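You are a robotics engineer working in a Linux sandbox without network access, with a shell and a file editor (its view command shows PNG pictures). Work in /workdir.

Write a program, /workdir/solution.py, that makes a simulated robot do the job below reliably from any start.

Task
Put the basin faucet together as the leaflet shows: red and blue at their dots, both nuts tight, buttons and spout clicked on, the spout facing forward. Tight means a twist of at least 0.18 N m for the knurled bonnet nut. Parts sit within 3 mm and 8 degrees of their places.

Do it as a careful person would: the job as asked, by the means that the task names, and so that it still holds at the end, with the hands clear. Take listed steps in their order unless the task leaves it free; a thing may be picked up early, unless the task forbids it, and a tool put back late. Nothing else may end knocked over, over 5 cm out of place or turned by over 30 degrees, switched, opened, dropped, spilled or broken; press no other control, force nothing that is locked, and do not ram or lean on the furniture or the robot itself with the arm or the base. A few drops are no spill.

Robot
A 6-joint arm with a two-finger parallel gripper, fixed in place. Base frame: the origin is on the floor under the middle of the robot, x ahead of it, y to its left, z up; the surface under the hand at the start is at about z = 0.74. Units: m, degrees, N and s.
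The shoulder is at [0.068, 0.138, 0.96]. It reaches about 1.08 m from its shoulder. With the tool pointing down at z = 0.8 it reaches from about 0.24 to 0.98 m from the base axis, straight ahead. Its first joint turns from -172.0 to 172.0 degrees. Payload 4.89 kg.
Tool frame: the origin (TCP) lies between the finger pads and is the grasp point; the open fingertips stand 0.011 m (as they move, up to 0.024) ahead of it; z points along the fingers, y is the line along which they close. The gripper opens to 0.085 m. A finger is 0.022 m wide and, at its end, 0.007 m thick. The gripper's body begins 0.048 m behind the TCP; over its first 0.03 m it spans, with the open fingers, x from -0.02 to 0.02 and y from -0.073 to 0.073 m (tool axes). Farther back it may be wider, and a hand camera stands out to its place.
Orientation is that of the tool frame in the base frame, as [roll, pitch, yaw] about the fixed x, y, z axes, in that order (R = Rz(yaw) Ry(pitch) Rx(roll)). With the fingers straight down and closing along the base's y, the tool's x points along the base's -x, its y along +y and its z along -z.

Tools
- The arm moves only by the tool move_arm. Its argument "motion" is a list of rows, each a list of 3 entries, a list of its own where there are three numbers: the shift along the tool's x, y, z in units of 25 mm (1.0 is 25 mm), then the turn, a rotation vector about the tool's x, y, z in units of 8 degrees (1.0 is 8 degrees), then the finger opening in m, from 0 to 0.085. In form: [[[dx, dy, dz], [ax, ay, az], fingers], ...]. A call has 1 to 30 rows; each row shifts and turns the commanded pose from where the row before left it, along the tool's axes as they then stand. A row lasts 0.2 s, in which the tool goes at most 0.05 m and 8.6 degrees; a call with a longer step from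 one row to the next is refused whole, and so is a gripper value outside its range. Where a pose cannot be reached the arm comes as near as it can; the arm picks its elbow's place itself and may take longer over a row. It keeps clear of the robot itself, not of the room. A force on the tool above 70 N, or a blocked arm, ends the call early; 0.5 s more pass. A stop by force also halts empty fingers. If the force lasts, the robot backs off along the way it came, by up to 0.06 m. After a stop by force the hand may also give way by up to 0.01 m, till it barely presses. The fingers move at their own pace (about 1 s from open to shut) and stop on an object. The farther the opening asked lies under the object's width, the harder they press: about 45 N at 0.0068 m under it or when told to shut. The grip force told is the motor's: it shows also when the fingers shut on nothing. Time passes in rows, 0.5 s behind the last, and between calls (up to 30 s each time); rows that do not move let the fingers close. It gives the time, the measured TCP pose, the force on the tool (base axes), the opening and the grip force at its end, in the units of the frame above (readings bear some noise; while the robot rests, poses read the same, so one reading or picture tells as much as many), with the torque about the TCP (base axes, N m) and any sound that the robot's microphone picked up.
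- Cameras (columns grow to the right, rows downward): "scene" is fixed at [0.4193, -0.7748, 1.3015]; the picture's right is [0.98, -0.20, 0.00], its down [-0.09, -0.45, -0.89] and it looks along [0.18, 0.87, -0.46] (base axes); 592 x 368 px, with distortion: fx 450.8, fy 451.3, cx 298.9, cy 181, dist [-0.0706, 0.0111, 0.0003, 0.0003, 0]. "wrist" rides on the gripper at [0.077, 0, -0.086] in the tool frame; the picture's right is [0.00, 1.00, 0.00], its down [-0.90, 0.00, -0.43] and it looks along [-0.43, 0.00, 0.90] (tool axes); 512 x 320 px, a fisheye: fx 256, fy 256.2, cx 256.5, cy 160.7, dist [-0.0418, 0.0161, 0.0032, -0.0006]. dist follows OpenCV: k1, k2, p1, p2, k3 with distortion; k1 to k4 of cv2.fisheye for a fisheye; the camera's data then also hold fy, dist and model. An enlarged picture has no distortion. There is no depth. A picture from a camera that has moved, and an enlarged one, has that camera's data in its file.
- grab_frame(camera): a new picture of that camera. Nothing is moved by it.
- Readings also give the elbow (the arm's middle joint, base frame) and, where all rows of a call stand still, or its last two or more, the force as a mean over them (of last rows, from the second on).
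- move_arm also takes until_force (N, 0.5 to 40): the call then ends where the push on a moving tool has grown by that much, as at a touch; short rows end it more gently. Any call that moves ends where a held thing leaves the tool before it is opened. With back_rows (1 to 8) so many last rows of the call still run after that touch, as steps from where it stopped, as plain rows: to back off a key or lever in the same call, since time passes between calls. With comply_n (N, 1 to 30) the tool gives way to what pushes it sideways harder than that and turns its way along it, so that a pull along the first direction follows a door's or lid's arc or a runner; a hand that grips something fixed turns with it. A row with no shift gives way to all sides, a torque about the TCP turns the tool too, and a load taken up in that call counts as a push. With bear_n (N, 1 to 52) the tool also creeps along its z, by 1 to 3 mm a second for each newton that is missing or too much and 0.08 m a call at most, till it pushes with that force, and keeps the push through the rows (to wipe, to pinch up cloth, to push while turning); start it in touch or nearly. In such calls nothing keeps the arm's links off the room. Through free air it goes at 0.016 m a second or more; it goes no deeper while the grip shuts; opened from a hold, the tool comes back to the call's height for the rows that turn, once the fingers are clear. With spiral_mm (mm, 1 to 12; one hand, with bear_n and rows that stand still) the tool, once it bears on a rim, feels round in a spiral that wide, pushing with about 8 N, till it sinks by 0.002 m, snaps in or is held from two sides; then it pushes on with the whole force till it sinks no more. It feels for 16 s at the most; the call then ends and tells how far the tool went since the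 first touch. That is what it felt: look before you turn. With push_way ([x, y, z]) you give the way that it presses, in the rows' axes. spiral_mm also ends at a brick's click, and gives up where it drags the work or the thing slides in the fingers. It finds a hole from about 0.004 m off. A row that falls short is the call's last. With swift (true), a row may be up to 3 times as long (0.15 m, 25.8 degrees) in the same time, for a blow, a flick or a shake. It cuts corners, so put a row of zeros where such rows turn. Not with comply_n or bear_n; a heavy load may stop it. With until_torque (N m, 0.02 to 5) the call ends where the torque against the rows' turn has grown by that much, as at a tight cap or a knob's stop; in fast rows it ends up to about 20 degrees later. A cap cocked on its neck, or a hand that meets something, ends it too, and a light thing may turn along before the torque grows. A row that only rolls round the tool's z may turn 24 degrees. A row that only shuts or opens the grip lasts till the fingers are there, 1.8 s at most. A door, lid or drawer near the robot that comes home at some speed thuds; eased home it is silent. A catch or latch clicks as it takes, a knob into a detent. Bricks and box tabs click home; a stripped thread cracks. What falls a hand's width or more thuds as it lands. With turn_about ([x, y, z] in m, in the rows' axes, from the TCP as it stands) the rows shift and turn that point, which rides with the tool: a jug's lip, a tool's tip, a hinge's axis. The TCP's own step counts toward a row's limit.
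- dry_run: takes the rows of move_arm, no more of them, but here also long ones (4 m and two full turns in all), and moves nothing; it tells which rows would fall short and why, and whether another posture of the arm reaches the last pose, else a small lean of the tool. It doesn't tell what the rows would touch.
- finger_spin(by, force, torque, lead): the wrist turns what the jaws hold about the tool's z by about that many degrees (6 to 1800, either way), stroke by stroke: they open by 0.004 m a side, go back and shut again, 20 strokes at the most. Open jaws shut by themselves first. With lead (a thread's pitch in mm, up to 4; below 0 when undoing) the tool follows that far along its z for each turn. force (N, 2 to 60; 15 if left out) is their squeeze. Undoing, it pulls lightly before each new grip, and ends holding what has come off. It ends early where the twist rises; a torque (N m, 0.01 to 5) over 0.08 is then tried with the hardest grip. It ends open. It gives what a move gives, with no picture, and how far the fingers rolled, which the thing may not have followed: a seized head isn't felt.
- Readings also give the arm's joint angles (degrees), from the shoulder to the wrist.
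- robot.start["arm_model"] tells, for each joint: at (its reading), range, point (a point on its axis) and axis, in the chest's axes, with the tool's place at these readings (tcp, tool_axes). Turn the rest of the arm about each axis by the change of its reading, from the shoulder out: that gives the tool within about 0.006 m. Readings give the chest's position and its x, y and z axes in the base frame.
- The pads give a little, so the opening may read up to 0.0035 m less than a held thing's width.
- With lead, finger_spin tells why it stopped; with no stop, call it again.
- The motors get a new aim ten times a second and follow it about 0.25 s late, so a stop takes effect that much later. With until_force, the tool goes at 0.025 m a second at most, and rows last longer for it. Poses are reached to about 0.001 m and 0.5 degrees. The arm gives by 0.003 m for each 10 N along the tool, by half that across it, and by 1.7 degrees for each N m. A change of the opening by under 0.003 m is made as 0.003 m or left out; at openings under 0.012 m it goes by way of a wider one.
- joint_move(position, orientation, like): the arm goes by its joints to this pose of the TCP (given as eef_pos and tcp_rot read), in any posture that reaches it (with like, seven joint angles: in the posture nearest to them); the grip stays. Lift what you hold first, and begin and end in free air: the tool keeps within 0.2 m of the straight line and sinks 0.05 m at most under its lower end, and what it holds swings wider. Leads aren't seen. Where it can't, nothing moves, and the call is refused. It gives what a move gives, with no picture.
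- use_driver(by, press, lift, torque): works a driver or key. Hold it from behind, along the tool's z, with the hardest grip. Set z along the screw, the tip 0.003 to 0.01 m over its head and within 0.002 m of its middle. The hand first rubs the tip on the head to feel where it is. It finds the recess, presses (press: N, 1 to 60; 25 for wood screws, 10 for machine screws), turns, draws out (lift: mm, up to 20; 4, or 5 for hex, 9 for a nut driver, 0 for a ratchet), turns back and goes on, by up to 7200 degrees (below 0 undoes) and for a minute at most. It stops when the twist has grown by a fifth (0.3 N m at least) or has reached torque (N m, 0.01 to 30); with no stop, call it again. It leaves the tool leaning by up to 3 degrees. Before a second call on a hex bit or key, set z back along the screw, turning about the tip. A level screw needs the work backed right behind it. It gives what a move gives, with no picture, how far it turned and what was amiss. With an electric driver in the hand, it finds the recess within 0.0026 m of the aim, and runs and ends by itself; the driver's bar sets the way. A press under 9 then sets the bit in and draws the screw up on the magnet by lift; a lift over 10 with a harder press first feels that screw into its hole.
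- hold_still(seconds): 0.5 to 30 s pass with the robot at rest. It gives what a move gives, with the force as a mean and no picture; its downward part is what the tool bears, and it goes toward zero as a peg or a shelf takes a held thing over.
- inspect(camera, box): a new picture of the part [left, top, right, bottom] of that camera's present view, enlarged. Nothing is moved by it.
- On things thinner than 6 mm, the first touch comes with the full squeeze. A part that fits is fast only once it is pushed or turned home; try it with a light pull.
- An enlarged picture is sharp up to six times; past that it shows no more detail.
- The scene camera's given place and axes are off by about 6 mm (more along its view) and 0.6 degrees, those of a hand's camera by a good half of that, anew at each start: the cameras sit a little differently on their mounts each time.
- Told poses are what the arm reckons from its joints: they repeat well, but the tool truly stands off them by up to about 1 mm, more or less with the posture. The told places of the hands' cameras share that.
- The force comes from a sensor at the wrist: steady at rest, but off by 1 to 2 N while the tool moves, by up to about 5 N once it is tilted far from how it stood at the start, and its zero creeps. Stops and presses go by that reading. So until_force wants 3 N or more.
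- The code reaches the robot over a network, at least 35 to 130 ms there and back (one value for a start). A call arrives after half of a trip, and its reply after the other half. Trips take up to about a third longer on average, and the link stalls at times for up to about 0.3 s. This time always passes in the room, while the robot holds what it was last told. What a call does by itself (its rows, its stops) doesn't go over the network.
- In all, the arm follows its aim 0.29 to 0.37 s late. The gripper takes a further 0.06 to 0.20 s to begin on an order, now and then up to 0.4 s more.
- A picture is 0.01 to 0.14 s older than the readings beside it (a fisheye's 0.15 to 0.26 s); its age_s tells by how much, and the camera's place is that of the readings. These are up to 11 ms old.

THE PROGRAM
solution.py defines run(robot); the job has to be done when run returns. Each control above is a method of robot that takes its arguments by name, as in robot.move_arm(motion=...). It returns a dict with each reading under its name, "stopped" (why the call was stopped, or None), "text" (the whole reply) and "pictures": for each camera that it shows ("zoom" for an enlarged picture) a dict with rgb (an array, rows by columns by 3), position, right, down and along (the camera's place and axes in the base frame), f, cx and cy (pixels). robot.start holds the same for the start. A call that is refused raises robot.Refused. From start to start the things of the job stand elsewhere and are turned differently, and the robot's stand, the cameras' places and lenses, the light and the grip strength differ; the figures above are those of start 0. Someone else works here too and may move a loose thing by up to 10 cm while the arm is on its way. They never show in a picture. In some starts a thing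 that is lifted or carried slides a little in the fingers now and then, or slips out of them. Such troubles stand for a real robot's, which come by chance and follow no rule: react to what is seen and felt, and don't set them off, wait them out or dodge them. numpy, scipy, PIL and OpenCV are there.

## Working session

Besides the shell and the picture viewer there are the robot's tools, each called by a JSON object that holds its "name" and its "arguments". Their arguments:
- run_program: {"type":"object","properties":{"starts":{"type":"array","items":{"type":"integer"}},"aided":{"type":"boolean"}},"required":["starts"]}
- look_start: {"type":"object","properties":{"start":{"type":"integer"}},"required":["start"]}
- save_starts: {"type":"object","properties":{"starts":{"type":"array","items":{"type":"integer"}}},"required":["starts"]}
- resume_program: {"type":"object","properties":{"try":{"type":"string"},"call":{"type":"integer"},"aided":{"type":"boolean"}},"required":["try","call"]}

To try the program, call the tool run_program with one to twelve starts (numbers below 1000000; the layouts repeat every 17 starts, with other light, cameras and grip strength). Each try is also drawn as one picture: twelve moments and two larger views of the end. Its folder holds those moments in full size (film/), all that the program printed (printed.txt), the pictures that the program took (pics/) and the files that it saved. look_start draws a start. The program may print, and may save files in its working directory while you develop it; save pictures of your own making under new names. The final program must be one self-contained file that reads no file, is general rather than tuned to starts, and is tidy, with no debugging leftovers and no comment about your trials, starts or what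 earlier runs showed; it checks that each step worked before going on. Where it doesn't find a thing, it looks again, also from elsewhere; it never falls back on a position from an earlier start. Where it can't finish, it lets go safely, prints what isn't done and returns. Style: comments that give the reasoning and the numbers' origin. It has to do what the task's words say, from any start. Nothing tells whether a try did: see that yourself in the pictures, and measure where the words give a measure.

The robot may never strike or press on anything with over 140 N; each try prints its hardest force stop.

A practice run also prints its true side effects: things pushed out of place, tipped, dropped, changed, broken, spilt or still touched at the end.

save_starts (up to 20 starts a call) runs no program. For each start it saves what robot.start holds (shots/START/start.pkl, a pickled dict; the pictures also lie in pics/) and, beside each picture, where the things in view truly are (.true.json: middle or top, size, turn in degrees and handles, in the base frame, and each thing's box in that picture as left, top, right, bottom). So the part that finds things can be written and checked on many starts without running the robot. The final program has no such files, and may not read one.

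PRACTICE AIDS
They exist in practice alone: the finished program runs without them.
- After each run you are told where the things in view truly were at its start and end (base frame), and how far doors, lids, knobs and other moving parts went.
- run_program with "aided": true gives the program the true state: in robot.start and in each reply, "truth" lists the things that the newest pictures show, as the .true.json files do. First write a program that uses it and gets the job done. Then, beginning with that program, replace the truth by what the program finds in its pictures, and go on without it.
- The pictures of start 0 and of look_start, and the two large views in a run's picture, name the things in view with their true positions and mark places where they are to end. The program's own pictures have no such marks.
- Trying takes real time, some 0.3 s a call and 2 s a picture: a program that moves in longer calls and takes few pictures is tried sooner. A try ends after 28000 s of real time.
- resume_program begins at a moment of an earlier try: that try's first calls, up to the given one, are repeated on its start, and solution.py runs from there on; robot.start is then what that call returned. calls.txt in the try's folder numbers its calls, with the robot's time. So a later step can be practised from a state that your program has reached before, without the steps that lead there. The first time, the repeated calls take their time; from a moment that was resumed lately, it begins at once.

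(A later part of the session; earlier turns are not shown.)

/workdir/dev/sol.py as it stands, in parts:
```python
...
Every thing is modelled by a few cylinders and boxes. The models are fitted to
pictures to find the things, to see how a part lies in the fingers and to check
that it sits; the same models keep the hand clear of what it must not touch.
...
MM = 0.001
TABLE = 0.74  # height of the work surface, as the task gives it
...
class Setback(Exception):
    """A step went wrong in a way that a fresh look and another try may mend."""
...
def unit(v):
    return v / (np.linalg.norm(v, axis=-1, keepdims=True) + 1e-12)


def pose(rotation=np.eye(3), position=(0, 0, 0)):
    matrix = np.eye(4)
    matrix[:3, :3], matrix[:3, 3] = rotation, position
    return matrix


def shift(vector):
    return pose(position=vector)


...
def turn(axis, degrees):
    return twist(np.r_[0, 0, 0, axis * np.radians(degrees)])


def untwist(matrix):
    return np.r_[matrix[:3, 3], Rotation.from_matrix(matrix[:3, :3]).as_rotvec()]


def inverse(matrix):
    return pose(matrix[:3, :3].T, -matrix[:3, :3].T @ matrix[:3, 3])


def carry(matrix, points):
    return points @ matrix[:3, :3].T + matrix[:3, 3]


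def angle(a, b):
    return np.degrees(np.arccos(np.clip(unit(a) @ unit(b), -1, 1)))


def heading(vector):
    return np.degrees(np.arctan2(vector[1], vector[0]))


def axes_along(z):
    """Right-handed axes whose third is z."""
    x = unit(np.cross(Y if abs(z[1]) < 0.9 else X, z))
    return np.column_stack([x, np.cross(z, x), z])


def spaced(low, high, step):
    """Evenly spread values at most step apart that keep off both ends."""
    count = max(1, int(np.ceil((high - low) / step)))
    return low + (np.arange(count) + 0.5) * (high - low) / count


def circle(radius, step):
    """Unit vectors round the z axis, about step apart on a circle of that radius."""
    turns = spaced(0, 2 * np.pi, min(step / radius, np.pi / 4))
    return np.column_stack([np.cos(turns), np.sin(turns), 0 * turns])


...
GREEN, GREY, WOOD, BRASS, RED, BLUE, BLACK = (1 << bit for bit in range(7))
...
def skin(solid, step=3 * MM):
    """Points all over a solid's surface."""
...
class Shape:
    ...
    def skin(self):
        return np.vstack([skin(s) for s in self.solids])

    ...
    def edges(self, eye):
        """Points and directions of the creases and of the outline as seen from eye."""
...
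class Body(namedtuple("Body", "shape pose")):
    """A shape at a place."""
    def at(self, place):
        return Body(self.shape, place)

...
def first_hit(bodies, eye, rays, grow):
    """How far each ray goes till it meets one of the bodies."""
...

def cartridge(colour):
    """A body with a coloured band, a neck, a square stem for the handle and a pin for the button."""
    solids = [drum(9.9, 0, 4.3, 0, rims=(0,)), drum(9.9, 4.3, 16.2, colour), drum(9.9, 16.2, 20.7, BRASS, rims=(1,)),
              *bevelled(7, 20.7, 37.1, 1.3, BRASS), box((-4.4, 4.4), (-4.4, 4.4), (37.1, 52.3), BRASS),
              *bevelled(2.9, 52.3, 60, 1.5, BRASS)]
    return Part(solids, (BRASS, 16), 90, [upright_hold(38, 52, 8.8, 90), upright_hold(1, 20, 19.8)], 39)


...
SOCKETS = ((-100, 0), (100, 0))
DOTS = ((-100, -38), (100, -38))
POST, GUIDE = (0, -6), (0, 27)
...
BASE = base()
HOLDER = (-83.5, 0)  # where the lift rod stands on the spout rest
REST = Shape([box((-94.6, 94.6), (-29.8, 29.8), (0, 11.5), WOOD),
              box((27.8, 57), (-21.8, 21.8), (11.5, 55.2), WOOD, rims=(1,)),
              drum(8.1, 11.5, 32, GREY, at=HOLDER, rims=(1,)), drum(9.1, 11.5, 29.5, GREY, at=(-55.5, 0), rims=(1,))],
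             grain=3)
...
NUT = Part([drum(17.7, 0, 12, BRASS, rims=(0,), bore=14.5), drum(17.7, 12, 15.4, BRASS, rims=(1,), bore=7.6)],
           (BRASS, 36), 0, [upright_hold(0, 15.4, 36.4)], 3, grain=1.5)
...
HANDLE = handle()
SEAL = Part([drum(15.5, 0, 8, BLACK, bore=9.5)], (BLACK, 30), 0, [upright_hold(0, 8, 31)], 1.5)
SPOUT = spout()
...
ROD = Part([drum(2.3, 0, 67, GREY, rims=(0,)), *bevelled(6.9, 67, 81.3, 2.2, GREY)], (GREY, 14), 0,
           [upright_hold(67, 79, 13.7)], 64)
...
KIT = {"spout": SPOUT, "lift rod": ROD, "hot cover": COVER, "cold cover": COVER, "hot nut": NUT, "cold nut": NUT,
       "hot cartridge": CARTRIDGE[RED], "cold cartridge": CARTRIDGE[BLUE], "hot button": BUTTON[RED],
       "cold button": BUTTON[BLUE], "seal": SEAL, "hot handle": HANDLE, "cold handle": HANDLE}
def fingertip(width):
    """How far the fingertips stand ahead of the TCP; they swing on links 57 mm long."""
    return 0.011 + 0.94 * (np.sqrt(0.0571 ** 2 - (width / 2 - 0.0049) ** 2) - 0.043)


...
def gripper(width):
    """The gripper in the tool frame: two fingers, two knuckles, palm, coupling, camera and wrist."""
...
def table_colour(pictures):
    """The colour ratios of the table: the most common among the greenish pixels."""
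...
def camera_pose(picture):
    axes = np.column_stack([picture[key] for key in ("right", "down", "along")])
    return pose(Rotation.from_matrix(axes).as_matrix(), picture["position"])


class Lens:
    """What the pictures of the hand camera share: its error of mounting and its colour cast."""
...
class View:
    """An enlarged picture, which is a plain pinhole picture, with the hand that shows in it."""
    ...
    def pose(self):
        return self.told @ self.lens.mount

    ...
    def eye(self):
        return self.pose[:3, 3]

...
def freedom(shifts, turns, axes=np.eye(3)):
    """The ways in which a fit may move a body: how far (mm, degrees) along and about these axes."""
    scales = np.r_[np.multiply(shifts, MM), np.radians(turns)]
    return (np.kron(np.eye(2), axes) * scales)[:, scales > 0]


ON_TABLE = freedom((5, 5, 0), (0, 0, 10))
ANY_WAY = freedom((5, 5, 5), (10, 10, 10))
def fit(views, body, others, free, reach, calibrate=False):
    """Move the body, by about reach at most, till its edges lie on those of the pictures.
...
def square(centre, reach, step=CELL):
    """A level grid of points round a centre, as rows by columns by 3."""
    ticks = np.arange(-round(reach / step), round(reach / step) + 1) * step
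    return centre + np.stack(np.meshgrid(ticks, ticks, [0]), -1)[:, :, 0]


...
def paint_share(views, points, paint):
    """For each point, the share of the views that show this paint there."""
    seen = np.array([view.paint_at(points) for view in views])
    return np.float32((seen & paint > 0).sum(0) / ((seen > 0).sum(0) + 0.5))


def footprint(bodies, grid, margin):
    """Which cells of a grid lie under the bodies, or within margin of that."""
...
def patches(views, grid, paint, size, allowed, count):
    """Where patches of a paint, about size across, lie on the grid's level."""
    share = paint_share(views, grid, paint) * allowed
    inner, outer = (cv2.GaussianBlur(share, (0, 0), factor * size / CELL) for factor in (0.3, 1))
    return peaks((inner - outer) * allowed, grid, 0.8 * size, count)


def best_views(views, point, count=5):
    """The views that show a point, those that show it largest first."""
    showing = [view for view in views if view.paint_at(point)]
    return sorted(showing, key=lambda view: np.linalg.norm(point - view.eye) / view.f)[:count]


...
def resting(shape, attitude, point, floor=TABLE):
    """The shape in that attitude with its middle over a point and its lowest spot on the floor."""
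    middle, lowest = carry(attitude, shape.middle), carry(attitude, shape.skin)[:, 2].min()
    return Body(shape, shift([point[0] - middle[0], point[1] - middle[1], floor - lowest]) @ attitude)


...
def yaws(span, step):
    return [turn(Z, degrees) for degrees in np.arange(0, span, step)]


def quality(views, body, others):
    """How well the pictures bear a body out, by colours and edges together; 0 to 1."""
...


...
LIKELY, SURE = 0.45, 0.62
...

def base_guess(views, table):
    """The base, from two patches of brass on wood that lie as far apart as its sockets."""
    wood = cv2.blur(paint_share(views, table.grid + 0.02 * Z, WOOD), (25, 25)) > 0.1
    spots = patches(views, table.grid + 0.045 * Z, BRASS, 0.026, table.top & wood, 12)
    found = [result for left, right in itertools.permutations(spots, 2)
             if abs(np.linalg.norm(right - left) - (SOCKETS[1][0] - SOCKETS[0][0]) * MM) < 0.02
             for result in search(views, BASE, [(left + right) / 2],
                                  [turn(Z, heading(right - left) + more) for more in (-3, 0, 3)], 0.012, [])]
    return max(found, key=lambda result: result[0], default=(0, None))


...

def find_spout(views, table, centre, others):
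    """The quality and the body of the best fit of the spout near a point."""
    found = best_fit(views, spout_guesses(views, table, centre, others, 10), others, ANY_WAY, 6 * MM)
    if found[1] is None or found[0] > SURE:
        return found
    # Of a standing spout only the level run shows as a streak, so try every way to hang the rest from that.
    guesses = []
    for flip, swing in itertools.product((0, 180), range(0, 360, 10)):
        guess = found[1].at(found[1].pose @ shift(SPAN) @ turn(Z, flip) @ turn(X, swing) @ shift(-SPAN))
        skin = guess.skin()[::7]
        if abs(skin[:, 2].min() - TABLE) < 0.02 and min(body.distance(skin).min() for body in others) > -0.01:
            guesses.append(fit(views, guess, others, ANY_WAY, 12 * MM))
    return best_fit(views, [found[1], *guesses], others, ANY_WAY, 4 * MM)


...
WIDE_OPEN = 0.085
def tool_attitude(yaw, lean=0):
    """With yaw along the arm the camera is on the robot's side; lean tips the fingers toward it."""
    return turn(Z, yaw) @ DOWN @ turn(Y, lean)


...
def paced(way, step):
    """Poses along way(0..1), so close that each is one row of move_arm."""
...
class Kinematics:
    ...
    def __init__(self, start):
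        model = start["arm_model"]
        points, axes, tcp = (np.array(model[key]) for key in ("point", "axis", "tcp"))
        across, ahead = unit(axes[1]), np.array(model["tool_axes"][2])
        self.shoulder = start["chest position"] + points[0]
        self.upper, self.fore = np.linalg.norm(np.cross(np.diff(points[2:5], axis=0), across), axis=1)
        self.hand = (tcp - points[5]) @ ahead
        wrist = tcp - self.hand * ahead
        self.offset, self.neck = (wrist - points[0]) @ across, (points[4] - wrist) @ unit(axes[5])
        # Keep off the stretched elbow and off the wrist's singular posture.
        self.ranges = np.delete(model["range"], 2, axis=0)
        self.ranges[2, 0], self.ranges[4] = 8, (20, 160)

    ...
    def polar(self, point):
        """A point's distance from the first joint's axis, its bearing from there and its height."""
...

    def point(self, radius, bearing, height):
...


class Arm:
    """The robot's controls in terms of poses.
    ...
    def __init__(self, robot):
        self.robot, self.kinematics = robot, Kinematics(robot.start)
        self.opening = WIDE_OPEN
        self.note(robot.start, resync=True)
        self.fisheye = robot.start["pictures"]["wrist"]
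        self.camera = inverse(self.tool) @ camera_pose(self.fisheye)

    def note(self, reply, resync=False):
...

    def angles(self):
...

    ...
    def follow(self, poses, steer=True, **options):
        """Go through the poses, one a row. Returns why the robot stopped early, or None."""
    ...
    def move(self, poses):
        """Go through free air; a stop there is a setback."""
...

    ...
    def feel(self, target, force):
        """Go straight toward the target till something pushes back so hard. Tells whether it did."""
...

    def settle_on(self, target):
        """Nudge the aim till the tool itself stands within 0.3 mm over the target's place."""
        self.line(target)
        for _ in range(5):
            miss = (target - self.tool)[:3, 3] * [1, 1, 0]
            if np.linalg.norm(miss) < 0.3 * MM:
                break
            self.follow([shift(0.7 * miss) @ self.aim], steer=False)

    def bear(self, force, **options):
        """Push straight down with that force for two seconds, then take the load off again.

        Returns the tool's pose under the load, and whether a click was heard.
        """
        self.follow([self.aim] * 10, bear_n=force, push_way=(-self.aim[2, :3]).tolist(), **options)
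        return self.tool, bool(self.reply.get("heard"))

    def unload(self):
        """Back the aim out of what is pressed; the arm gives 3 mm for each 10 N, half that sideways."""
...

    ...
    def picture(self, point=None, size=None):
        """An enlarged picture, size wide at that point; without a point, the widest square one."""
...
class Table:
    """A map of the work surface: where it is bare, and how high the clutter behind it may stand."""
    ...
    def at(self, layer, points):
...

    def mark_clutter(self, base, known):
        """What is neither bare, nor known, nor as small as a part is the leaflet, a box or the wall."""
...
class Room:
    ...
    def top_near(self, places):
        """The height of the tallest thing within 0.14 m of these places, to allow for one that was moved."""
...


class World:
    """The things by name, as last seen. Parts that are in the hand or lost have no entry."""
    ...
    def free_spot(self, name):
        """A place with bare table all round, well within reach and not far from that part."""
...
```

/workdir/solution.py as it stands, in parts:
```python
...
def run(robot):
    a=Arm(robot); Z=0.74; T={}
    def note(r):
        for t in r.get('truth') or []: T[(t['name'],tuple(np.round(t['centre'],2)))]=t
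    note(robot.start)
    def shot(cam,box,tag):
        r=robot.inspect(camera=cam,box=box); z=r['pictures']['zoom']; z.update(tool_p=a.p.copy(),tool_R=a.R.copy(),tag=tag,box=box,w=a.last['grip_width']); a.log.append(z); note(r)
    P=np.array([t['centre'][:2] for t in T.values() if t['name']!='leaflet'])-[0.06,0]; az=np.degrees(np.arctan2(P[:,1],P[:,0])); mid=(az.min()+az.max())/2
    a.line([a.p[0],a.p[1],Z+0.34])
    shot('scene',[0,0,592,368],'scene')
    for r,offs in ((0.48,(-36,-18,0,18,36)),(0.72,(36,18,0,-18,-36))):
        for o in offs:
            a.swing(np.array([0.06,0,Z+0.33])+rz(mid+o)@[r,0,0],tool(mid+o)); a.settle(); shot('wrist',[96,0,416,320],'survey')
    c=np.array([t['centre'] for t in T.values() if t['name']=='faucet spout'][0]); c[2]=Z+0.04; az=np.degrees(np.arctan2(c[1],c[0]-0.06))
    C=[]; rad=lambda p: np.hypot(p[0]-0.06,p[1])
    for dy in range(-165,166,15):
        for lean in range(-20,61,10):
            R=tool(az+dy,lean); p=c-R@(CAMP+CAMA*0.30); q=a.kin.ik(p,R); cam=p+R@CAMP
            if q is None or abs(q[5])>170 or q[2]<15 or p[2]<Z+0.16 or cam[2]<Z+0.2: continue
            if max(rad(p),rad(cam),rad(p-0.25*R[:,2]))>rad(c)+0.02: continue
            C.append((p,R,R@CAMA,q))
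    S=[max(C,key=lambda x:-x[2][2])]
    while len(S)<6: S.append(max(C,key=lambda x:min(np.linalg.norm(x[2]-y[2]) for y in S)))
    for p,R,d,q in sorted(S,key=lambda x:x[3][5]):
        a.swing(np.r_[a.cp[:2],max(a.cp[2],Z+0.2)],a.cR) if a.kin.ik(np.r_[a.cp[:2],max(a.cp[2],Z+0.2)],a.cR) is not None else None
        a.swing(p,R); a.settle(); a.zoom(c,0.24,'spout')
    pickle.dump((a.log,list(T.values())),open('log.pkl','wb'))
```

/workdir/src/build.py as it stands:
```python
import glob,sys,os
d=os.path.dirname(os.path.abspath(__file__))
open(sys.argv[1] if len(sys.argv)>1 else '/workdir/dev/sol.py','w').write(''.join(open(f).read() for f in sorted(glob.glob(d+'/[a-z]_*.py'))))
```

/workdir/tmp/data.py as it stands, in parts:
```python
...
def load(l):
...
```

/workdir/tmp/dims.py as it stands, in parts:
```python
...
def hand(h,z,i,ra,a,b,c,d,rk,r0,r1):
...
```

```bash
cd /workdir; python3 - <<'E'
p='/workdir/src/e_arm.py'; s=open(p).read()
s=s.replace('''        self.opening = WIDE_OPEN
        self.note(''','''        self.opening = WIDE_OPEN
        self.held = None  # the part in the fingers, as a body in the tool frame
        self.note(''')
s=s.replace('''        """Push straight down with that force for two seconds, then take the load off again.

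        Returns the tool's pose under the load, and whether a click was heard.
        """
        self.follow([self.aim] * 10, bear_n=force, push_way=(-self.aim[2, :3]).tolist(), **options)
        return self.tool, bool(self.reply.get("heard"))
''','''        """Push straight down with that force for two seconds. Tells whether something clicked."""
        self.follow([self.aim] * 10, bear_n=force, push_way=(-self.aim[2, :3]).tolist(), **options)
        return any(word in str(self.reply.get("heard")) for word in ("snap", "click"))
''')
open(p,'w').write(s)
p='/workdir/src/d_search.py'; s=open(p).read()
s=s.replace('''def base_guess(''','''def upright(body):
    return body.pose[2, 2] > np.cos(np.radians(12))


def refit(views, guesses, others, reach=3 * MM):
    """Like best_fit for guesses of one attitude; what stands flat on the table is kept so."""
    flat = abs(guesses[0].pose[2, 2]) > 0.9999 and abs(guesses[0].skin()[:, 2].min() - TABLE) < 0.1 * MM
    return best_fit(views, guesses, others, ON_TABLE if flat else ANY_WAY, reach)


def fallen_attitudes(part):
    """How a part may have come to rest other than upright, in groups that are tried as one."""
    lying = [yaw @ turn(Y, 90) for yaw in yaws(360, 20)]
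    if part in (HANDLE, SEAL):  # too flat to stand on edge, and the same on both sides
        return []
    return [lying] if part is ROD else [lying, [turn(X, 180)]]


def find_part(views, part, spots, others, fallen):
    """The quality and the body of the best fit of a small part at any of the spots."""
    standing = [] if part is ROD else [yaws(part.period or 1, 15)]
    found = [(0, None)]
    for spot, attitudes in itertools.product(spots, standing + fallen_attitudes(part) * fallen):
        near = best_views(views, spot)
        guesses = search(near, part, [spot], attitudes, max(0.012, 0.8 * part.radius * fallen), others)
        # Colour tells little about the turn of a square stem, so the edges have to choose among several.
        if guesses[0][0] > 0.25:
            found.append(refit(near, [body for _, body in guesses[:3:2] + guesses[1::3][:2]], others))
    return max(found, key=lambda result: result[0])


def find_rest(views, table, others):
    spots = patches(views, table.grid + 0.012 * Z, WOOD, 0.08, table.top & ~footprint(others, table.grid, 0.01), 2)
    guesses = search(views, REST, spots, yaws(360, 15), 0.06, others)
    return best_fit(views, [body for _, body in guesses[:3]], others, ON_TABLE, 0.01)


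def base_guess(''')
open(p,'w').write(s)
E
cat > src/g_scout.py <<'E'


def travel(arm, room, target):
    """Rise, swing round the first joint over the things on the way, and come down to the target."""
    kinematics, width = arm.kinematics, round(max(arm.opening, arm.width), 3)
    posture = kinematics.solve(target, 0)
    if posture is None:
        raise Setback("a place is out of reach")
    # Turning as the joints would keeps the wrist off its stops, whichever way round that is.
    first, last = arm.angles(), posture[0]
    ends = np.array([kinematics.polar(arm.aim[:3, 3]), kinematics.polar(target[:3, 3])])

    def swing(ends, share):
        return (shift(kinematics.point(*(ends[0] + share * (ends[1] - ends[0]))))
                @ kinematics.attitude(first + share * (last - first)))

    shares = np.linspace(0, 1, 15)
    direct = np.array([swing(ends, share) for share in shares])
    corners = np.vstack([gripper(width).corners] + ([carry(arm.held.pose, arm.held.shape.corners)] if arm.held else []))
    level = room.top_near(direct[:, :3, 3]) + 0.025 - (direct[:, 2, :3] @ corners.T).min()
    for higher, inward in sorted(itertools.product((0, 0.05, 0.1, 0.18), (0, 0.03, 0.07, 0.12, 0.2)), key=sum):
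        way = functools.partial(swing, np.maximum(ends - [inward, 0, 0], [0, -np.inf, level + higher]))
        if all(room.clearance(way(share), width, spare=0) > 0.012 for share in shares):
            step = 0.025 if arm.held else 0.04
            # The arm lags and cuts corners, so it rests for a row at each.
            return arm.move([*paced(functools.partial(blend, arm.aim, way(0)), step), way(0), *paced(way, step),
                             way(1), *paced(functools.partial(blend, way(1), target), 0.025)])
    raise Setback("no clear way for the arm")


# ------------------------------------------------------------ looking about

class Scout:
    """Takes the camera round and keeps the world's picture of the things up to date."""

    def __init__(self, arm, world):
        self.arm, self.world, self.lens = arm, world, None

    def view(self, point=None, size=None):
        return View(self.arm.picture(point, size), self.lens, self.arm.tool, round(self.arm.width, 3))

    def sweep(self, radius, lean, bearings):
        """Wide pictures from an arc 0.33 m over the table, which is above all that stands on it."""
        self.arm.opening = WIDE_OPEN
        for bearing in bearings:
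            place = self.arm.kinematics.point(radius, bearing, TABLE + 0.33)
            travel(self.arm, self.world.room(), shift(place) @ tool_attitude(bearing, lean))
            yield self.arm.picture(), self.arm.tool

    def survey(self, radius, lean, bearings):
        shots = list(self.sweep(radius, lean, bearings))
        self.lens = self.lens or Lens(table_colour([picture for picture, _ in shots]))
        return [View(picture, self.lens, tool, WIDE_OPEN) for picture, tool in shots]

    def survey_far(self):
        """The back of the table, from those places of an outer arc that lie over it."""
        kinematics, table = self.arm.kinematics, self.world.table
        bearings = kinematics.polar(self.world.things["base"].middle())[1] + np.arange(54, -55, -18)
        return self.survey(0.72, -12, [bearing for bearing in bearings
                                       if table.at(table.top, kinematics.point(0.72, bearing, TABLE))])

    def look_round(self, point, size, count, hidden_by=()):
        """Close-ups of a point from directions as different as the arm and the room allow."""
        arm, room = self.arm, self.world.room()
        arm.opening, options = WIDE_OPEN, []
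        for yaw, lean in itertools.product(range(0, 360, 15), range(-20, 61, 10)):
            attitude = tool_attitude(yaw, lean)
            sight = (attitude @ arm.camera)[:3, 2]
            # The hand stays above the standing spout, the tallest of the things that may not be known yet.
            for distance in (0.3, 0.36):
                tool = shift(point - carry(attitude @ arm.camera, distance * Z)) @ attitude
                if carry(tool, gripper(WIDE_OPEN).corners)[:, 2].min() > TABLE + 0.145:
                    if (room.clearance(tool, WIDE_OPEN) > 0.025
                            and first_hit(hidden_by, point - distance * sight, sight[None], 4 * MM)[0] > distance):
                        options.append((tool, sight, arm.kinematics.solve(tool)[0][5]))
                    break
        if not options:
            raise Setback("no place to look from")
        # Views 45 degrees apart place a point well enough; past that, the least turning of the wrist decides.
        roll = arm.angles()[5]
        chosen = [min(options, key=lambda o: angle(o[1], -Z) + 0.1 * abs(o[2] - roll))]
        while len(chosen) < min(count, len(options)):
            chosen.append(max(options, key=lambda o: min(45 if count < 4 else 90, *(angle(o[1], c[1]) for c in chosen))
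                              - 0.05 * abs(o[2] - roll)))
        views = []
        for tool, _, _ in sorted(chosen, key=lambda o: o[2] * np.sign(-roll)):
            travel(arm, room, tool)
            views.append(self.view(point, size))
        return views

    def find_base(self):
        """Find the base and, on it, how the camera sits on the hand. Returns the wide views taken."""
        # The scene camera is set up to look at the work, so the search starts where its axis meets the table.
        scene = camera_pose(self.arm.robot.start["pictures"]["scene"])
        focus = scene[:3, 3] + scene[:3, 2] * (TABLE - scene[2, 3]) / scene[2, 2]
        bearing, views = self.arm.kinematics.polar(focus)[1], []
        for radius, offsets in ((0.48, np.arange(-54, 55, 18)), (0.6, np.arange(63, -64, -18))):
            views += self.survey(radius, 0, bearing + offsets)
            table = Table(views, focus)
            score, base = base_guess(views, table)
            if score < LIKELY:
                continue
            table.mark_clutter(base, [base])
            self.world.table, self.world.things["base"] = table, base
            close = self.look_round(base.middle(), 0.28, 7)
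            for reach in (8 * MM, 4 * MM, 2 * MM):
                base = fit(close + best_views(views, base.middle()), base, [], ON_TABLE, reach, calibrate=True)
            if quality(close, base, []) > LIKELY:
                self.world.things["base"] = base
                return views
        raise Setback("the faucet's base is not to be seen")

    def open_up(self):
        """Find the base, map the table and take stock of the kit."""
        views = self.find_base()
        views += self.survey_far()
        world = self.world
        world.table = Table(views, world.things["base"].middle())
        self.search(views, "rest")
        world.table.mark_clutter(world.things["base"], world.others())
        for name in KIT:
            self.search(views, name, fallen=False)

    def search(self, views, name, around=None, fallen=True):
        """Seek a thing in these views, on what the other things leave unexplained."""
        world, table = self.world, self.world.table
        world.things.pop(name, None)
        others, part, rest = world.others(), KIT.get(name), world.things.get("rest")
        if name == "rest":
            score, body = find_rest(views, table, others)
        elif part is SPOUT:
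            around = (rest or world.things["base"]).middle() if around is None else around
            score, body = find_spout(views, table, around, others)
        else:
            free = table.top & ~footprint(others, table.grid, 0.002)
            spots = patches(views, table.grid + min(1.5 * part.middle[2], 0.02 if fallen else 0.04) * Z,
                            part.mark, part.size, free, 4)
            score, body = find_part(views, part, spots, others, fallen)
            if part is ROD and rest:
                in_holder = Body(ROD, rest.pose @ shift(np.r_[HOLDER, 12] * MM))
                score, body = max((score, body), (max(quality(views, in_holder, others), LIKELY), in_holder),
                                  key=lambda result: result[0])
        # Wide views show small parts poorly, so a faint likeness is noted; a close look will judge it.
        if score > 0.7 * LIKELY:
            world.things[name] = body

    def confirm(self, name):
        """Look closely at a part where it is thought to be, and place it exactly. Tells whether it is there."""
        world = self.world
        body, others = world.things[name], world.others(name)
        part, middle = body.shape, body.middle()
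        if part is SPOUT:
            views = self.look_round(middle, 0.24, 6)
            found = refit(views, [body], others, 6 * MM)
            if found[0] < SURE:
                found = max(found, find_spout(views, world.table, middle, others), key=lambda result: result[0])
        else:
            views = self.look_round(middle, 2 * part.radius + 0.04, 2, others if part is not ROD else ())
            turned = [body.at(body.pose @ yaw) for yaw in yaws(part.period or 1, 15)]
            found = refit(views, turned, others, 4 * MM)
            if found[0] < SURE:
                found = max(found, find_part(views, part, [middle], others, True), key=lambda result: result[0])
        if found[0] > LIKELY:
            world.things[name] = found[1]
        return found[0] > LIKELY

    def locate(self, name, last_seen):
        """Make sure where a part is: first where it was, then round about there, then all over the table."""
        world = self.world
        if name in world.things and self.confirm(name):
            return
        for attempt in range(3):
            if attempt == 1:
                bearing = self.arm.kinematics.polar(world.things["base"].middle())[1]
                views = self.survey(0.48, 0, bearing + np.arange(-54, 55, 18)) + self.survey_far()
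            else:
                views = self.look_round(np.r_[last_seen[:2], TABLE + 0.02], 0.36, 5)
            self.take_stock(views, name, last_seen)
            if name in world.things and self.confirm(name):
                return
        world.things.pop(name, None)
        raise Setback("it is nowhere to be seen")

    def take_stock(self, views, wanted, last_seen):
        """Seek the wanted part afresh, and each loose thing that these views no longer show at its place."""
        world = self.world
        world.things.pop(wanted, None)
        gone = [name for name, body in world.things.items()
                if name != "base" and name not in world.mounted and len(best_views(views, body.middle())) > 2
                and refit(best_views(views, body.middle()), [body], world.others(name))[0] < 0.7 * LIKELY]
        places = {name: world.things.pop(name).middle() for name in gone} | {wanted: last_seen}
        for name in ("rest", *KIT):
            if name in places:
                self.search(views, name, places[name])
E
cat > src/h_hands.py <<'E'


# ------------------------------------------------------------ handling parts

# pose is the tool's in the part's frame; opening is the fingers' on their way to it.
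Grip = namedtuple("Grip", "pose width opening cost working")
APPROACH = 0.05  # the hand comes to a grip, and leaves it, along the fingers for so far


def openings(width):
    """The fingers pass 9 mm from a part; where that is too wide, 4 mm."""
    return [(round(width + 0.018, 3), 0), (round(width + 0.008, 3), 0.4)]


def working_grips(part):
    hold = part.holds[0]
    height = shift((part.fingertips + fingertip(hold.width)) * Z)
    return [Grip(height @ tool_attitude(spin), hold.width, opening, cost, True)
            for opening, cost in openings(hold.width) for spin in range(0, 360, hold.step)]


def other_grips(part, places):
    """Grips from any side in which the hand comes from above, and clears the table, at all these places."""
    grips = []
    offsets = np.array(list(itertools.product((0, -6, 6), (3, 5, 8, 12, 16)))) * MM
    for hold in part.holds:
        way = hold.end - hold.start
        line = hold.start + spaced(0, 1, MM / np.linalg.norm(way))[:, None] * way
        closed, tip = gripper(round(hold.width, 3)), fingertip(hold.width)
        # A point of the hold's line comes to lie on the pad: so far aside, and so far from the fingertips.
        on_pad = np.tile(np.c_[offsets[:, 0], 0 * offsets[:, 0], tip - offsets[:, 1]], (5, 1))
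        on_line = np.repeat(line[(spaced(0, len(line), len(line) / 4.5)).astype(int)], len(offsets), axis=0)
        for spin, pitch in itertools.product(range(0, 360, hold.step), np.arange(-180, 180, 7.5)):
            axes = axes_along(unit(way)) @ tool_attitude(spin, pitch)[:3, :3]
            tilts = np.array([angle(place[:3, :3] @ axes[:, 2], -Z) for place in places])
            slants = np.array([abs(place[2, :3] @ axes[:, 1]) for place in places])
            if tilts.max() > 62 or slants.max() > 0.55:
                continue
            origins = on_line - on_pad @ axes.T
            local = (line - origins[:, None]) @ axes
            # Contact counts in full where it lies 4 mm or more inside the pad's edges.
            inside = np.minimum(0.011 - abs(local[..., 0]), 0.015 - abs(tip - 0.015 - local[..., 2]))
            contact = np.clip(inside / (4 * MM), 0, 1).sum(1)
            fingers = origins[:, None] + closed.corners[:16] @ axes.T
            lowest = np.min([carry(place, fingers)[..., 2].min(1) for place in places], 0) - TABLE
            lever = np.linalg.norm(on_line - part.middle, axis=1)
            costs = 6 / (contact + 0.1) + 8 * lever + ((tilts / 55) ** 2).sum() + 2 * slants.sum()
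            costs[(lowest < np.maximum(1.2 * MM, 0.012 * slants.max())) | (contact < 3)] = np.inf
            for index in np.argsort(costs)[:4]:
                place = pose(axes, origins[index])
                if costs[index] < np.inf and Body(closed, place).distance(part.skin[::5]).min() > -1.2 * MM:
                    grips += [Grip(place, hold.width, opening, costs[index] + cost, False)
                              for opening, cost in openings(hold.width)]
                    break
    return sorted(grips, key=lambda grip: grip.cost)


def access(room, tool, grip):
    """What it costs to come to a grip or to leave it: the less room, the more; inf if there is none."""
    if room.kinematics.solve(tool) is None:
        return np.inf
    cost = 0
    for place, width in ((tool, round(grip.width, 3)), (tool, grip.opening),
                         (tool @ shift(-APPROACH / 2 * Z), grip.opening), (tool @ shift(-APPROACH * Z), grip.opening),
                         (shift(APPROACH * Z) @ tool, round(grip.width, 3))):
        clearance = room.clearance(place, width)
        if clearance < 2 * MM:
            return np.inf
        cost += 0.5 * (1 - clearance / room.AMPLE) ** 4
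    return cost


Plan = namedtuple("Plan", "cost grip goal")


class Hands:
    """Takes parts up, sees how they lie in the fingers, and puts them down."""

    def __init__(self, arm, world, scout):
        self.arm, self.world, self.scout = arm, world, scout

    def plan(self, name, grips, goals):
        """The best way to take a part and to bring it to one of the goals (pose and cost), or None."""
        body, room, solve = self.world.things[name], self.world.room(name), self.arm.kinematics.solve
        best = Plan(np.inf, None, None)
        for grip in grips:
            if grip.cost >= best.cost:
                break
            tool = body.pose @ grip.pose
            cost = grip.cost + access(room, tool, grip)
            if cost >= best.cost:
                continue
            roll = solve(tool)[0][5]
            cost += abs(roll - self.arm.angles()[5]) / 900
            reachable = [(cost + extra + abs(posture[0][5] - roll) / 900, index)
                         for index, (goal, extra) in enumerate(goals) if (posture := solve(goal @ grip.pose))]
            for so_far, index in sorted(reachable)[:8]:
                goal = goals[index][0]
                if so_far < best.cost and (total := so_far + access(room, goal @ grip.pose, grip)) < best.cost:
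                    best = Plan(total, grip, goal)
        return best if best.grip else None

    def close_on(self, name, grip):
        """Go to a part, check that it is still there, and close the fingers on it."""
        arm, world = self.arm, self.world
        body = world.things[name]
        tool = body.pose @ grip.pose
        arm.opening = grip.opening
        travel(arm, world.room(), tool @ shift(-APPROACH * Z))
        view = self.scout.view(body.middle(), 2 * body.shape.radius + 0.02)
        score, seen = best_fit([view], [body], world.others(name), freedom((3, 3, 0), (0, 0, 0)), 3 * MM)
        if score < 0.8 * LIKELY or np.linalg.norm(seen.middle() - body.middle()) > 4 * MM:
            raise Setback("it is no longer where it was seen")
        if arm.feel(tool, 7):
            raise Setback("the fingers met something on their way")
        # 7 mm under a rigid part's width gives the full squeeze; the soft seal gives way by as much.
        arm.grip(max(grip.width - 7 * MM, 0))
        if body.shape is not SEAL and not -4 * MM < arm.width - grip.width < 2.5 * MM:
            raise Setback("the fingers did not close on it")
        # The fingers centre the part between them; the other ways it lies as the tool came to stand.
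        arm.held = body.at(shift((inverse(arm.tool) @ tool)[:3, 3] * [1, 0, 1]) @ inverse(grip.pose))
        del world.things[name]

    def lift(self, straight):
        """Raise the held part; unless straight, at the slant that best frees it from what it leans on."""
        arm, room, way = self.arm, self.world.room(), Z
        if not straight:
            ways = [Z] + [unit(Z + slant * out) for slant in (0.4, 1) for out in circle(1, 1)]
            width = round(arm.width, 3)

            def freeness(way):
                tools = [shift(way * far) @ arm.tool for far in np.linspace(0.01, APPROACH, 5)]
                return 0.02 * way[2] + sum(min(room.distance(arm.held.at(tool @ arm.held.pose)),
                                               room.clearance(tool, width), 8 * MM) for tool in tools)
            way = max(ways, key=freeness)
        if arm.feel(shift(APPROACH * way) @ arm.aim, 14):
            raise Setback("it is caught on something")

    def check_held(self):
        """See how the part lies in the fingers: it may have slid or swung between the pads."""
        arm, others = self.arm, self.world.others()
        part = arm.held.shape
        view = self.scout.view(carry(arm.tool, arm.held.middle()), 2 * part.radius + 0.025)
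        body, axes = arm.held.at(arm.tool @ arm.held.pose), arm.tool[:3, :3]
        found = best_fit([view], [body], others, freedom((1.5, 0.2, 0.5), (0.2, 1.5, 0.2), axes), 2.5 * MM)
        arm.held = body.at(inverse(arm.tool) @ found[1].pose)
        return found[0]

    def held_pose(self):
        return self.arm.tool @ self.arm.held.pose

    def over(self, goal, height):
        """The tool's pose that has the held part so high over a goal."""
        return shift(height * Z) @ goal @ inverse(self.arm.held.pose)

    def let_go(self, name, opening):
        arm = self.arm
        self.world.things[name], arm.held = arm.held.at(self.held_pose()), None
        arm.grip(opening)
        self.withdraw()

    def withdraw(self):
        self.arm.feel(self.arm.aim @ shift(-APPROACH * Z), 12)

    def put_down(self, name, goal, opening):
        """Set the held part on the table, by feel."""
        travel(self.arm, self.world.room(), self.over(goal, 0.03))
        self.check_held()
        self.arm.line(self.over(goal, 0.012))
        self.arm.feel(self.over(goal, -6 * MM), 4)
        self.let_go(name, opening)
        self.world.things[name] = self.world.things[name].at(goal)

    def set_aside(self, name):
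        """Move a part that is too far, hemmed in or the wrong way up to a free spot, and right it."""
        body, spot = self.world.things[name], self.world.free_spot(name)
        part = body.shape
        # The hand tilts by 60 degrees at most, so what is upside down is first laid on its side.
        lying = [turn(X, side) @ turn(Z, spin) for side in (90, -90) for spin in ((0,) if part is SPOUT else (0, 45, 90))]
        for attitudes in ([lying] if part in (SPOUT, ROD) else [[np.eye(4)], lying]):
            plans = []
            for attitude in attitudes:
                place = resting(part, attitude, spot).pose
                goals = [(shift(spot) @ yaw @ shift(-spot) @ place, 0) for yaw in yaws(360, 30)]
                plans.append(self.plan(name, other_grips(part, [body.pose, place]), goals))
            if plan := min(filter(None, plans), key=lambda plan: plan.cost, default=None):
                self.close_on(name, plan.grip)
                self.lift(straight=False)
                return self.put_down(name, plan.goal, plan.grip.opening)
        raise Setback("there is no way to take hold of it")
E
cat > src/i_job.py <<'E'


# ------------------------------------------------------------------ the job

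# Heights of a part's foot over the table, in mm: clear of all that stands at its seat, just
# over the narrowest place on its way down, safely past that place, and home.
Heights = namedtuple("Heights", "clear narrow entered home")
Step = namedtuple("Step", "name place heights finish")


class Assembly:
    """The leaflet's steps: each is tried till a look at the result bears it out."""

    def __init__(self, robot):
        self.arm = Arm(robot)
        self.world = World(self.arm.kinematics)
        self.scout = Scout(self.arm, self.world)
        self.hands = Hands(self.arm, self.world, self.scout)

    def steps(self):
        base = self.world.things["base"]
        views = self.scout.look_round(carry(base.pose, np.r_[0, DOTS[0][1], 21] * MM), 0.26, 1)
        dots = [square(carry(base.pose, np.r_[dot, 21] * MM), 3 * MM, MM) for dot in DOTS]
        redness = [paint_share(views, dot, RED).mean() - paint_share(views, dot, BLUE).mean() for dot in dots]
        if redness[0] * redness[1] > -0.05:
            raise Setback("the red and the blue dot are not to be seen")
        valves = dict(zip(("hot", "cold"), SOCKETS if redness[0] > 0 else SOCKETS[::-1]))
        layers = (("cartridge", Heights(66, 57, 52.5, 34), self.push_home),
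                  ("nut", Heights(104, 62, 52.5, 45), self.screw_down),
                  ("cover", Heights(104, 64, 33, 30), self.rest),
                  ("handle", Heights(104, 89, 76, 73.4), self.rest),
                  ("button", Heights(106, 98, 96.5, 90), self.click_on))
        return [*(Step(f"{side} {kind}", socket, heights, finish)
                  for kind, heights, finish in layers for side, socket in valves.items()),
                Step("seal", POST, Heights(72, 63, 62, 35), self.push_over),
                Step("spout", POST, Heights(72, 63, 52, 42.3), self.swing_and_click),
                Step("lift rod", GUIDE, Heights(66, 56, 42, 32), self.rest)]

    def seat(self, step):
        """The part's pose at home. The spout's x, and so its nozzle, points to the base's front."""
        return self.world.things["base"].pose @ shift(np.r_[step.place, step.heights.home] * MM) @ turn(Z, -90)

    def seats(self, step):
        """The poses at which the part may be put on, each with a cost."""
        part = KIT[step.name]
        if part is SPOUT:
            # It swivels till it clicks, so it may go on askew if the camera needs the room beside a valve.
            return [(self.seat(step) @ turn(Z, yaw), abs(yaw) / 300) for yaw in range(-50, 51, 10)]
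        return [(self.seat(step) @ yaw, 0) for yaw in yaws(360, part.period or 30)]

    def height(self, place):
        return (place[2, 3] - TABLE) / MM

    def is_on(self, step, body):
        """Whether a body has been put on its seat, home or not."""
        return (np.linalg.norm((body.pose - self.seat(step))[:2, 3]) < 5 * MM and body.pose[2, 2] > 0.9
                and self.height(body.pose) < step.heights.entered + 3)

    def bring(self, step):
        """Take the part, wherever it lies, and put it on its seat. Returns the plan by which it is held."""
        name, part, hands = step.name, KIT[step.name], self.hands
        last_seen = self.last_seen
        for _ in range(4):
            last_seen = self.world.things[name].middle() if name in self.world.things else last_seen
            self.scout.locate(name, last_seen)
            body = self.world.things[name]
            if self.is_on(step, body):
                return self.regrip(step)
            plan = upright(body) and hands.plan(name, working_grips(part), self.seats(step))
            if not plan and part in (SPOUT, ROD):
                plan = hands.plan(name, other_grips(part, [body.pose, self.seat(step)]), self.seats(step))
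            if plan:
                hands.close_on(name, plan.grip)
                hands.lift(straight=plan.grip.working and part is not SPOUT)
                self.put_on(step, plan.goal)
                return plan
            hands.set_aside(name)
        raise Setback("it could not be brought into a good grip")

    def put_on(self, step, goal):
        arm, hands, heights = self.arm, self.hands, step.heights

        def tool_at(height):
            return hands.over(goal, (height - heights.home) * MM)

        travel(arm, self.world.room(), tool_at(heights.clear))
        hands.check_held()
        arm.line(tool_at(heights.clear))
        if arm.feel(tool_at(heights.narrow), 4):
            raise Setback("it met something over its seat")
        arm.settle_on(tool_at(heights.narrow))
        if KIT[step.name] is SEAL:
            return
        arm.feel(shift((heights.home - 2 - heights.narrow) * MM * Z) @ arm.aim, 4)
        if self.height(hands.held_pose()) > heights.entered:
            arm.bear(10, spiral_mm=3)
            arm.unload()
            arm.feel(shift((heights.home - 2 - self.height(hands.held_pose())) * MM * Z) @ arm.aim, 4)
        if self.height(hands.held_pose()) > heights.entered:
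            raise Setback("it does not go on")

    def regrip(self, step):
        """Take a part that is on its seat in the working grip."""
        body = self.world.things[step.name]
        plan = self.hands.plan(step.name, working_grips(body.shape), [(body.pose, 0)])
        if not plan:
            raise Setback("there is no room to take hold of it")
        self.hands.close_on(step.name, plan.grip)
        return plan

    def press(self, step, forces, clicks):
        """Bear down ever harder till the part clicks or, if it makes no sound, is home."""
        for force in forces:
            clicked = self.arm.bear(force)
            if clicked or (not clicks and self.height(self.hands.held_pose()) < step.heights.home + 1.5):
                break
        self.arm.bear(force)
        self.arm.unload()
        return clicked

    # The ways to finish a step. Each begins with the part on its seat and in the fingers.

    def rest(self, step, plan):
        self.hands.let_go(step.name, plan.grip.opening)

    def push_home(self, step, plan):
        self.press(step, (38, 38, 46, 52), clicks=False)
        self.rest(step, plan)

    def click_on(self, step, plan):
        clicked = self.press(step, (24, 24, 36, 46, 52), clicks=True)
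        self.rest(step, plan)
        if not clicked:
            print(f"No click from the {step.name}.")

    def screw_down(self, step, plan):
        # 0.25 N m leaves a good margin over the 0.18 asked for; the thread's pitch is 1.75 mm.
        arm = self.arm
        for _ in range(3):
            arm.note(arm.robot.finger_spin(by=1080, force=15, torque=0.25, lead=1.75), resync=True)
            if arm.reply["stopped"]:
                break
        tight = "torque" in str(arm.reply["stopped"])
        arm.opening, arm.held = arm.width, None
        self.world.things[step.name] = Body(NUT, self.seat(step))
        self.hands.withdraw()
        if not tight:
            raise Setback("it does not get tight")

    def push_over(self, step, plan):
        """A squeezed seal's hole is too narrow for the post: ease it on, then push it down from above."""
        arm, post_top = self.arm, 60
        arm.feel(shift((post_top - self.height(self.hands.held_pose())) * MM * Z) @ arm.aim, 3)
        arm.held = None
        self.world.things[step.name] = Body(SEAL, self.seat(step))
        arm.grip(0.0275)
        arm.grip(0.034)
        arm.line(shift(0.02 * Z) @ arm.aim)
        # The fingertips straddle the post, 18 mm thick, and come down on the ring.
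        arm.grip(0.021)
        ring_top = step.heights.home + 8

        def tool_at(height):
            return pose(plan.goal[:3, :3] @ plan.grip.pose[:3, :3],
                        np.r_[plan.goal[:2, 3], TABLE + height * MM + fingertip(0.021)])

        arm.settle_on(tool_at(post_top + 16))
        arm.feel(tool_at(ring_top), 5)
        for force in (20, 20, 30, 40, 50):
            arm.bear(force)
            if (arm.tool - tool_at(ring_top))[2, 3] < 1.5 * MM:
                break
        arm.unload()
        arm.grip(0.034)
        self.hands.withdraw()

    def swing_and_click(self, step, plan):
        arm, hands = self.arm, self.hands
        if not plan.grip.working:
            hands.let_go(step.name, plan.grip.opening)
            if not self.scout.confirm(step.name) or not self.is_on(step, self.world.things[step.name]):
                raise Setback("it did not stay on its post")
            plan = self.regrip(step)
        arm.feel(hands.over(self.seat(step), hands.held_pose()[2, 3] - self.seat(step)[2, 3]), 15)
        clicked = self.press(step, (30, 42, 52, 52), clicks=True)
        self.rest(step, plan)
        if not clicked:
            print(f"No click from the {step.name}.")

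    def check(self, step):
        """Look whether the part sits: 2 mm and 5 degrees keep a margin to what the task allows."""
        world, seat = self.world, self.seat(step)
        body, others = world.things[step.name], world.others(step.name)
        part = body.shape
        views = self.scout.look_round(carry(seat, part.middle), 2 * part.radius + 0.03, 3 if part is SPOUT else 2)
        skew = (heading(body.pose[:3, 0]) - heading(seat[:3, 0])) // (part.period or 1) * (part.period or 1)
        guesses = [body, *(body.at(seat @ turn(Z, skew + more)) for more in {0, part.period})]
        score, body = best_fit(views, guesses, others, freedom((1, 1, 3), (3, 3, 10)), 3 * MM)
        world.things[step.name] = body
        self.verdict = score, untwist(inverse(seat) @ body.pose)
        off = np.linalg.norm((body.pose - seat)[:3, 3])
        skew = (heading(body.pose[:3, 0]) - heading(seat[:3, 0]) + part.period / 2) % (part.period or 1) - part.period / 2
        if score < 0.7 * LIKELY or off > 2.5 * MM or angle(body.pose[:3, 2], Z) > 6 or abs(skew) > 6:
            raise Setback("it does not sit right")

    def recover(self, name):
        """Get the hand empty and clear; a part that is still in it goes back to the table."""
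        arm = self.arm
        self.last_seen = arm.tool[:3, 3]
        if arm.held and arm.width > arm.opening + 2 * MM:
            arm.unload()
            self.hands.lift(straight=True)
            place = self.hands.held_pose()
            self.world.things[name] = arm.held.at(place)
            spot = self.world.free_spot(name)
            goal = resting(arm.held.shape, pose(place[:3, :3]), self.world.things.pop(name).middle() * 0 + spot).pose
            self.hands.put_down(name, goal, round(arm.width + 0.012, 3))
        else:
            arm.held = None
            arm.grip(min(arm.width + 0.01, WIDE_OPEN))
            self.hands.withdraw()

    def mount(self, step):
        self.last_seen = self.world.things["base"].middle()
        for _ in range(5):
            try:
                step.finish(step, self.bring(step))
                self.check(step)
                self.world.mounted.add(step.name)
                return print(f"The {step.name} is on.")
            except Setback as setback:
                print(f"The {step.name}: {setback}.")
                self.recover(step.name)
        raise Setback(f"the {step.name} could not be put on")

    def work(self):
        self.scout.open_up()
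        for step in self.steps():
            self.mount(step)


def run(robot):
    assembly = Assembly(robot)
    try:
        assembly.work()
    except (Setback, robot.Refused) as trouble:
        print(f"Stopped: {trouble}. Not done:", ", ".join(name for name in KIT if name not in assembly.world.mounted))
E
cat > dev/tail.py <<'E'


# ---- development tail
import pickle, time, traceback, os
np.set_printoptions(precision=2, suppress=True, linewidth=200)
_LOG, _TRUTH, _CTX, _JOB, _CALLS = [], {}, [], [], [0]
_NAMES = {id(v): k.split()[-1] for k, v in KIT.items()} | {id(BASE): 'base', id(REST): 'rest'}
def _fmt(x):
    if isinstance(x, Body):
        s = f"<{_NAMES.get(id(x.shape))} {(x.middle()-[0,0,TABLE])*1e3} up{x.pose[2,2]:.2f} yaw{heading(x.pose[:3,0]):.0f}"
        T = [t for n, L in _TRUTH.items() for t in L if {'cartridge':'cartridge','rod':'rod','rest':'rest','spout':'faucet spout'}.get(_NAMES.get(id(x.shape)), _NAMES.get(id(x.shape), '?')) in n]
        if T: s += f" err{min(((x.middle()-t['centre'])*1e3 for t in T), key=np.linalg.norm).round(1)}"
        return s + ">"
    if isinstance(x, Plan): return f"Plan({x.cost:.2f} w{x.grip.opening} {'work' if x.grip.working else 'other'} {untwist(x.grip.pose)[:3]*1e3} z{x.grip.pose[:3,2]})"
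    if isinstance(x, Step): return x.name
    if isinstance(x, (float, np.floating)): return f"{x:.3g}"
    if isinstance(x, tuple) and len(x) == 2: return f"({_fmt(x[0])},{_fmt(x[1])})"
    if isinstance(x, (str, bool, int, np.bool_)): return str(x)
    return ''
def _trace(owner, name, after=None, quiet=False):
    f = getattr(owner, name) if owner else globals()[name]
    def g(*a, **k):
        _CTX.append(name + ':' + ','.join(filter(None, map(_fmt, a)))[:40]); t0 = time.process_time(); n0 = len(_LOG)
        try: r = f(*a, **k)
        finally: label = _CTX.pop()
        arm = _JOB[0].arm
        if not quiet: print(f"{arm.reply['time_s']:6.1f} #{_CALLS[0]} p{len(_LOG)} {' '*len(_CTX)}{label} -> {_fmt(r)} {after(_JOB[0], *a) if after else ''}", flush=True)
        return r
    setattr(owner, name, g) if owner else globals().__setitem__(name, g)
def _state(j, *a):
    arm = j.arm; s = f"F{arm.force} w{arm.width} {arm.reply['stopped'] or ''} {arm.reply.get('heard') or ''}"[:150]
    if arm.held and 'base' in j.world.things: s = f"held@{carry(inverse(j.world.things['base'].pose), (arm.tool @ arm.held.pose)[:3,3])*1e3} " + s
    else: s = f"tip {(arm.tool[2,3]-TABLE-fingertip(arm.width))*1e3:.1f} " + s
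    return s
def _held(j, *a):
    h = j.arm.held
    return f"{untwist(h.pose)[:3]*1e3} axis{h.pose[:3,2]*57.3} {_fmt(h.at(j.arm.tool @ h.pose))}"
_trace(Scout, 'find_base', lambda j, *a: f"{untwist(j.world.things['base'].pose)[[0,1,5]]*[1e3,1e3,57.3]} mount {untwist(j.scout.lens.mount)*1e3}")
_trace(Scout, 'search', lambda j, s, v, n, *a: _fmt(j.world.things.get(n)))
_trace(Scout, 'confirm', lambda j, s, n: _fmt(j.world.things.get(n)))
_trace(Hands, 'plan'); _trace(Hands, 'close_on', _held); _trace(Hands, 'check_held', _held); _trace(Hands, 'set_aside'); _trace(Hands, 'let_go', quiet=True)
_trace(Arm, 'feel', _state); _trace(Arm, 'bear', _state); _trace(Arm, 'settle_on', _state); _trace(Arm, 'unload', _state)
for _n in ('refit', 'find_spout', 'base_guess'): _trace(None, _n, quiet=_n == 'refit')
_bf = best_fit
def best_fit(*a, **k):
    r = _bf(*a, **k)
    c = [x.split(':')[0] for x in _CTX]
    if c and (c[-1] in ('close_on', 'check') or c[-2:] == ['confirm', 'refit']): print('            fit', c[-1], _fmt(r))
    return r
_trace(Assembly, 'check', lambda j, *a: f"{j.verdict[0]:.2f} {j.verdict[1]*[1e3,1e3,1e3,57.3,57.3,57.3]}" if hasattr(j, 'verdict') else '')
_trace(Assembly, 'screw_down', _state); _trace(Assembly, 'recover', _state)
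_pic = Arm.picture
def _picture(self, *a):
    z = _pic(self, *a); j = _JOB[0]
    _LOG.append(dict(z, rgb=cv2.imencode('.png', z['rgb'])[1], tool=self.tool, w=round(self.width, 3), ctx=list(_CTX), truth={k: list(v) for k, v in _TRUTH.items()}, t=self.reply['time_s'],
                     things={k: b.pose for k, b in j.world.things.items()}, held=self.held and self.held.pose, lens=j.scout.lens and (j.scout.lens.mount, j.scout.lens.green)))
    return z
Arm.picture = _picture
class _Robot:
    def __init__(s, r): s.r, s.start, s.Refused = r, r.start, r.Refused
    def __getattr__(s, n):
        def call(**k):
            r = getattr(s.r, n)(**k); _CALLS[0] += 1
            new = {}
            for t in r.get('truth') or []: new.setdefault(t['name'], []).append(t)
            if n == 'inspect':
                for k_, L in new.items():
                    old = [o for o in _TRUTH.get(k_, []) if all(np.linalg.norm(np.subtract(o['centre'], t['centre'])) > 0.03 for t in L)]
                    _TRUTH[k_] = L + old[:3]
            if n == 'finger_spin': print('            spin', r['eef_pos'], r.get('fingers rolled'), r['stopped'], r.get('heard'))
            elif r.get('heard') or (r.get('stopped') and 'as much as was asked' not in r['stopped']): print('            !!', n, r.get('heard'), r['stopped'])
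            return r
        return call
_mount = Assembly.mount
def _mount2(self, step):
    w = self.world
    pickle.dump(dict(things={k: b.pose for k, b in w.things.items()}, mounted=set(w.mounted), table=w.table.__dict__, lens=(self.scout.lens.mount, self.scout.lens.green), start=self.arm.robot.start, call=_CALLS[0]),
                open(f"state_{step.name.replace(' ', '_')}.pkl", 'wb'))
    print(f"==== {step.name} #{_CALLS[0]} cpu {time.process_time():.0f}")
    return _mount(self, step)
Assembly.mount = _mount2
_init = Assembly.__init__
def _init2(self, robot): _JOB.append(self); _init(self, robot)
Assembly.__init__ = _init2
def _shape(n): return {'base': BASE, 'rest': REST}.get(n) or KIT[n]
def _load(j, S):
    w = j.world; w.things = {k: Body(_shape(k), p) for k, p in S['things'].items()}; w.mounted = S['mounted']
    w.table = Table.__new__(Table); w.table.__dict__ = S['table']; j.scout.lens = Lens(S['lens'][1]); j.scout.lens.mount = S['lens'][0]
_run = run
def run(robot):
    r = _Robot(robot)
    try:
        if 'arm_model' in robot.start and not _HOOK: _run(r)
        else:
            S = pickle.load(open(_STATE, 'rb')) if 'arm_model' not in robot.start else None
            j = Assembly.__new__(Assembly)
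            if S:
                now = r.start; r.start = S['start']; j.__init__(r); j.arm.note(now, resync=True); j.arm.opening = j.arm.width; _load(j, S); _CALLS[0] = S['call']
            else: j.__init__(r); j.scout.open_up()
            if _HOOK: _HOOK(j)
            else:
                for step in j.steps():
                    if step.name not in j.world.mounted: j.mount(step)
    except Exception: traceback.print_exc(); print(traceback.format_exc()[-900:])
    pickle.dump(_LOG, open('log.pkl', 'wb'))
    print(f"END mounted {len(_JOB[0].world.mounted)} t {_JOB[0].arm.reply['time_s']} calls {_CALLS[0]} pics {len(_LOG)} cpu {time.process_time():.0f}")
_HOOK = _STATE = None
E
cat > dev/mk.sh <<'E'
#!/bin/bash
# mk.sh [extra.py] : dev build with tail
cd /workdir; python3 src/build.py; cat dev/sol.py dev/tail.py $1 > solution.py; python3 -m py_compile solution.py && python3 -m pyflakes dev/sol.py 2>/dev/null; wc -l dev/sol.py
E
chmod +x dev/mk.sh; dev/mk.sh
```

```text
1753 dev/sol.py
```

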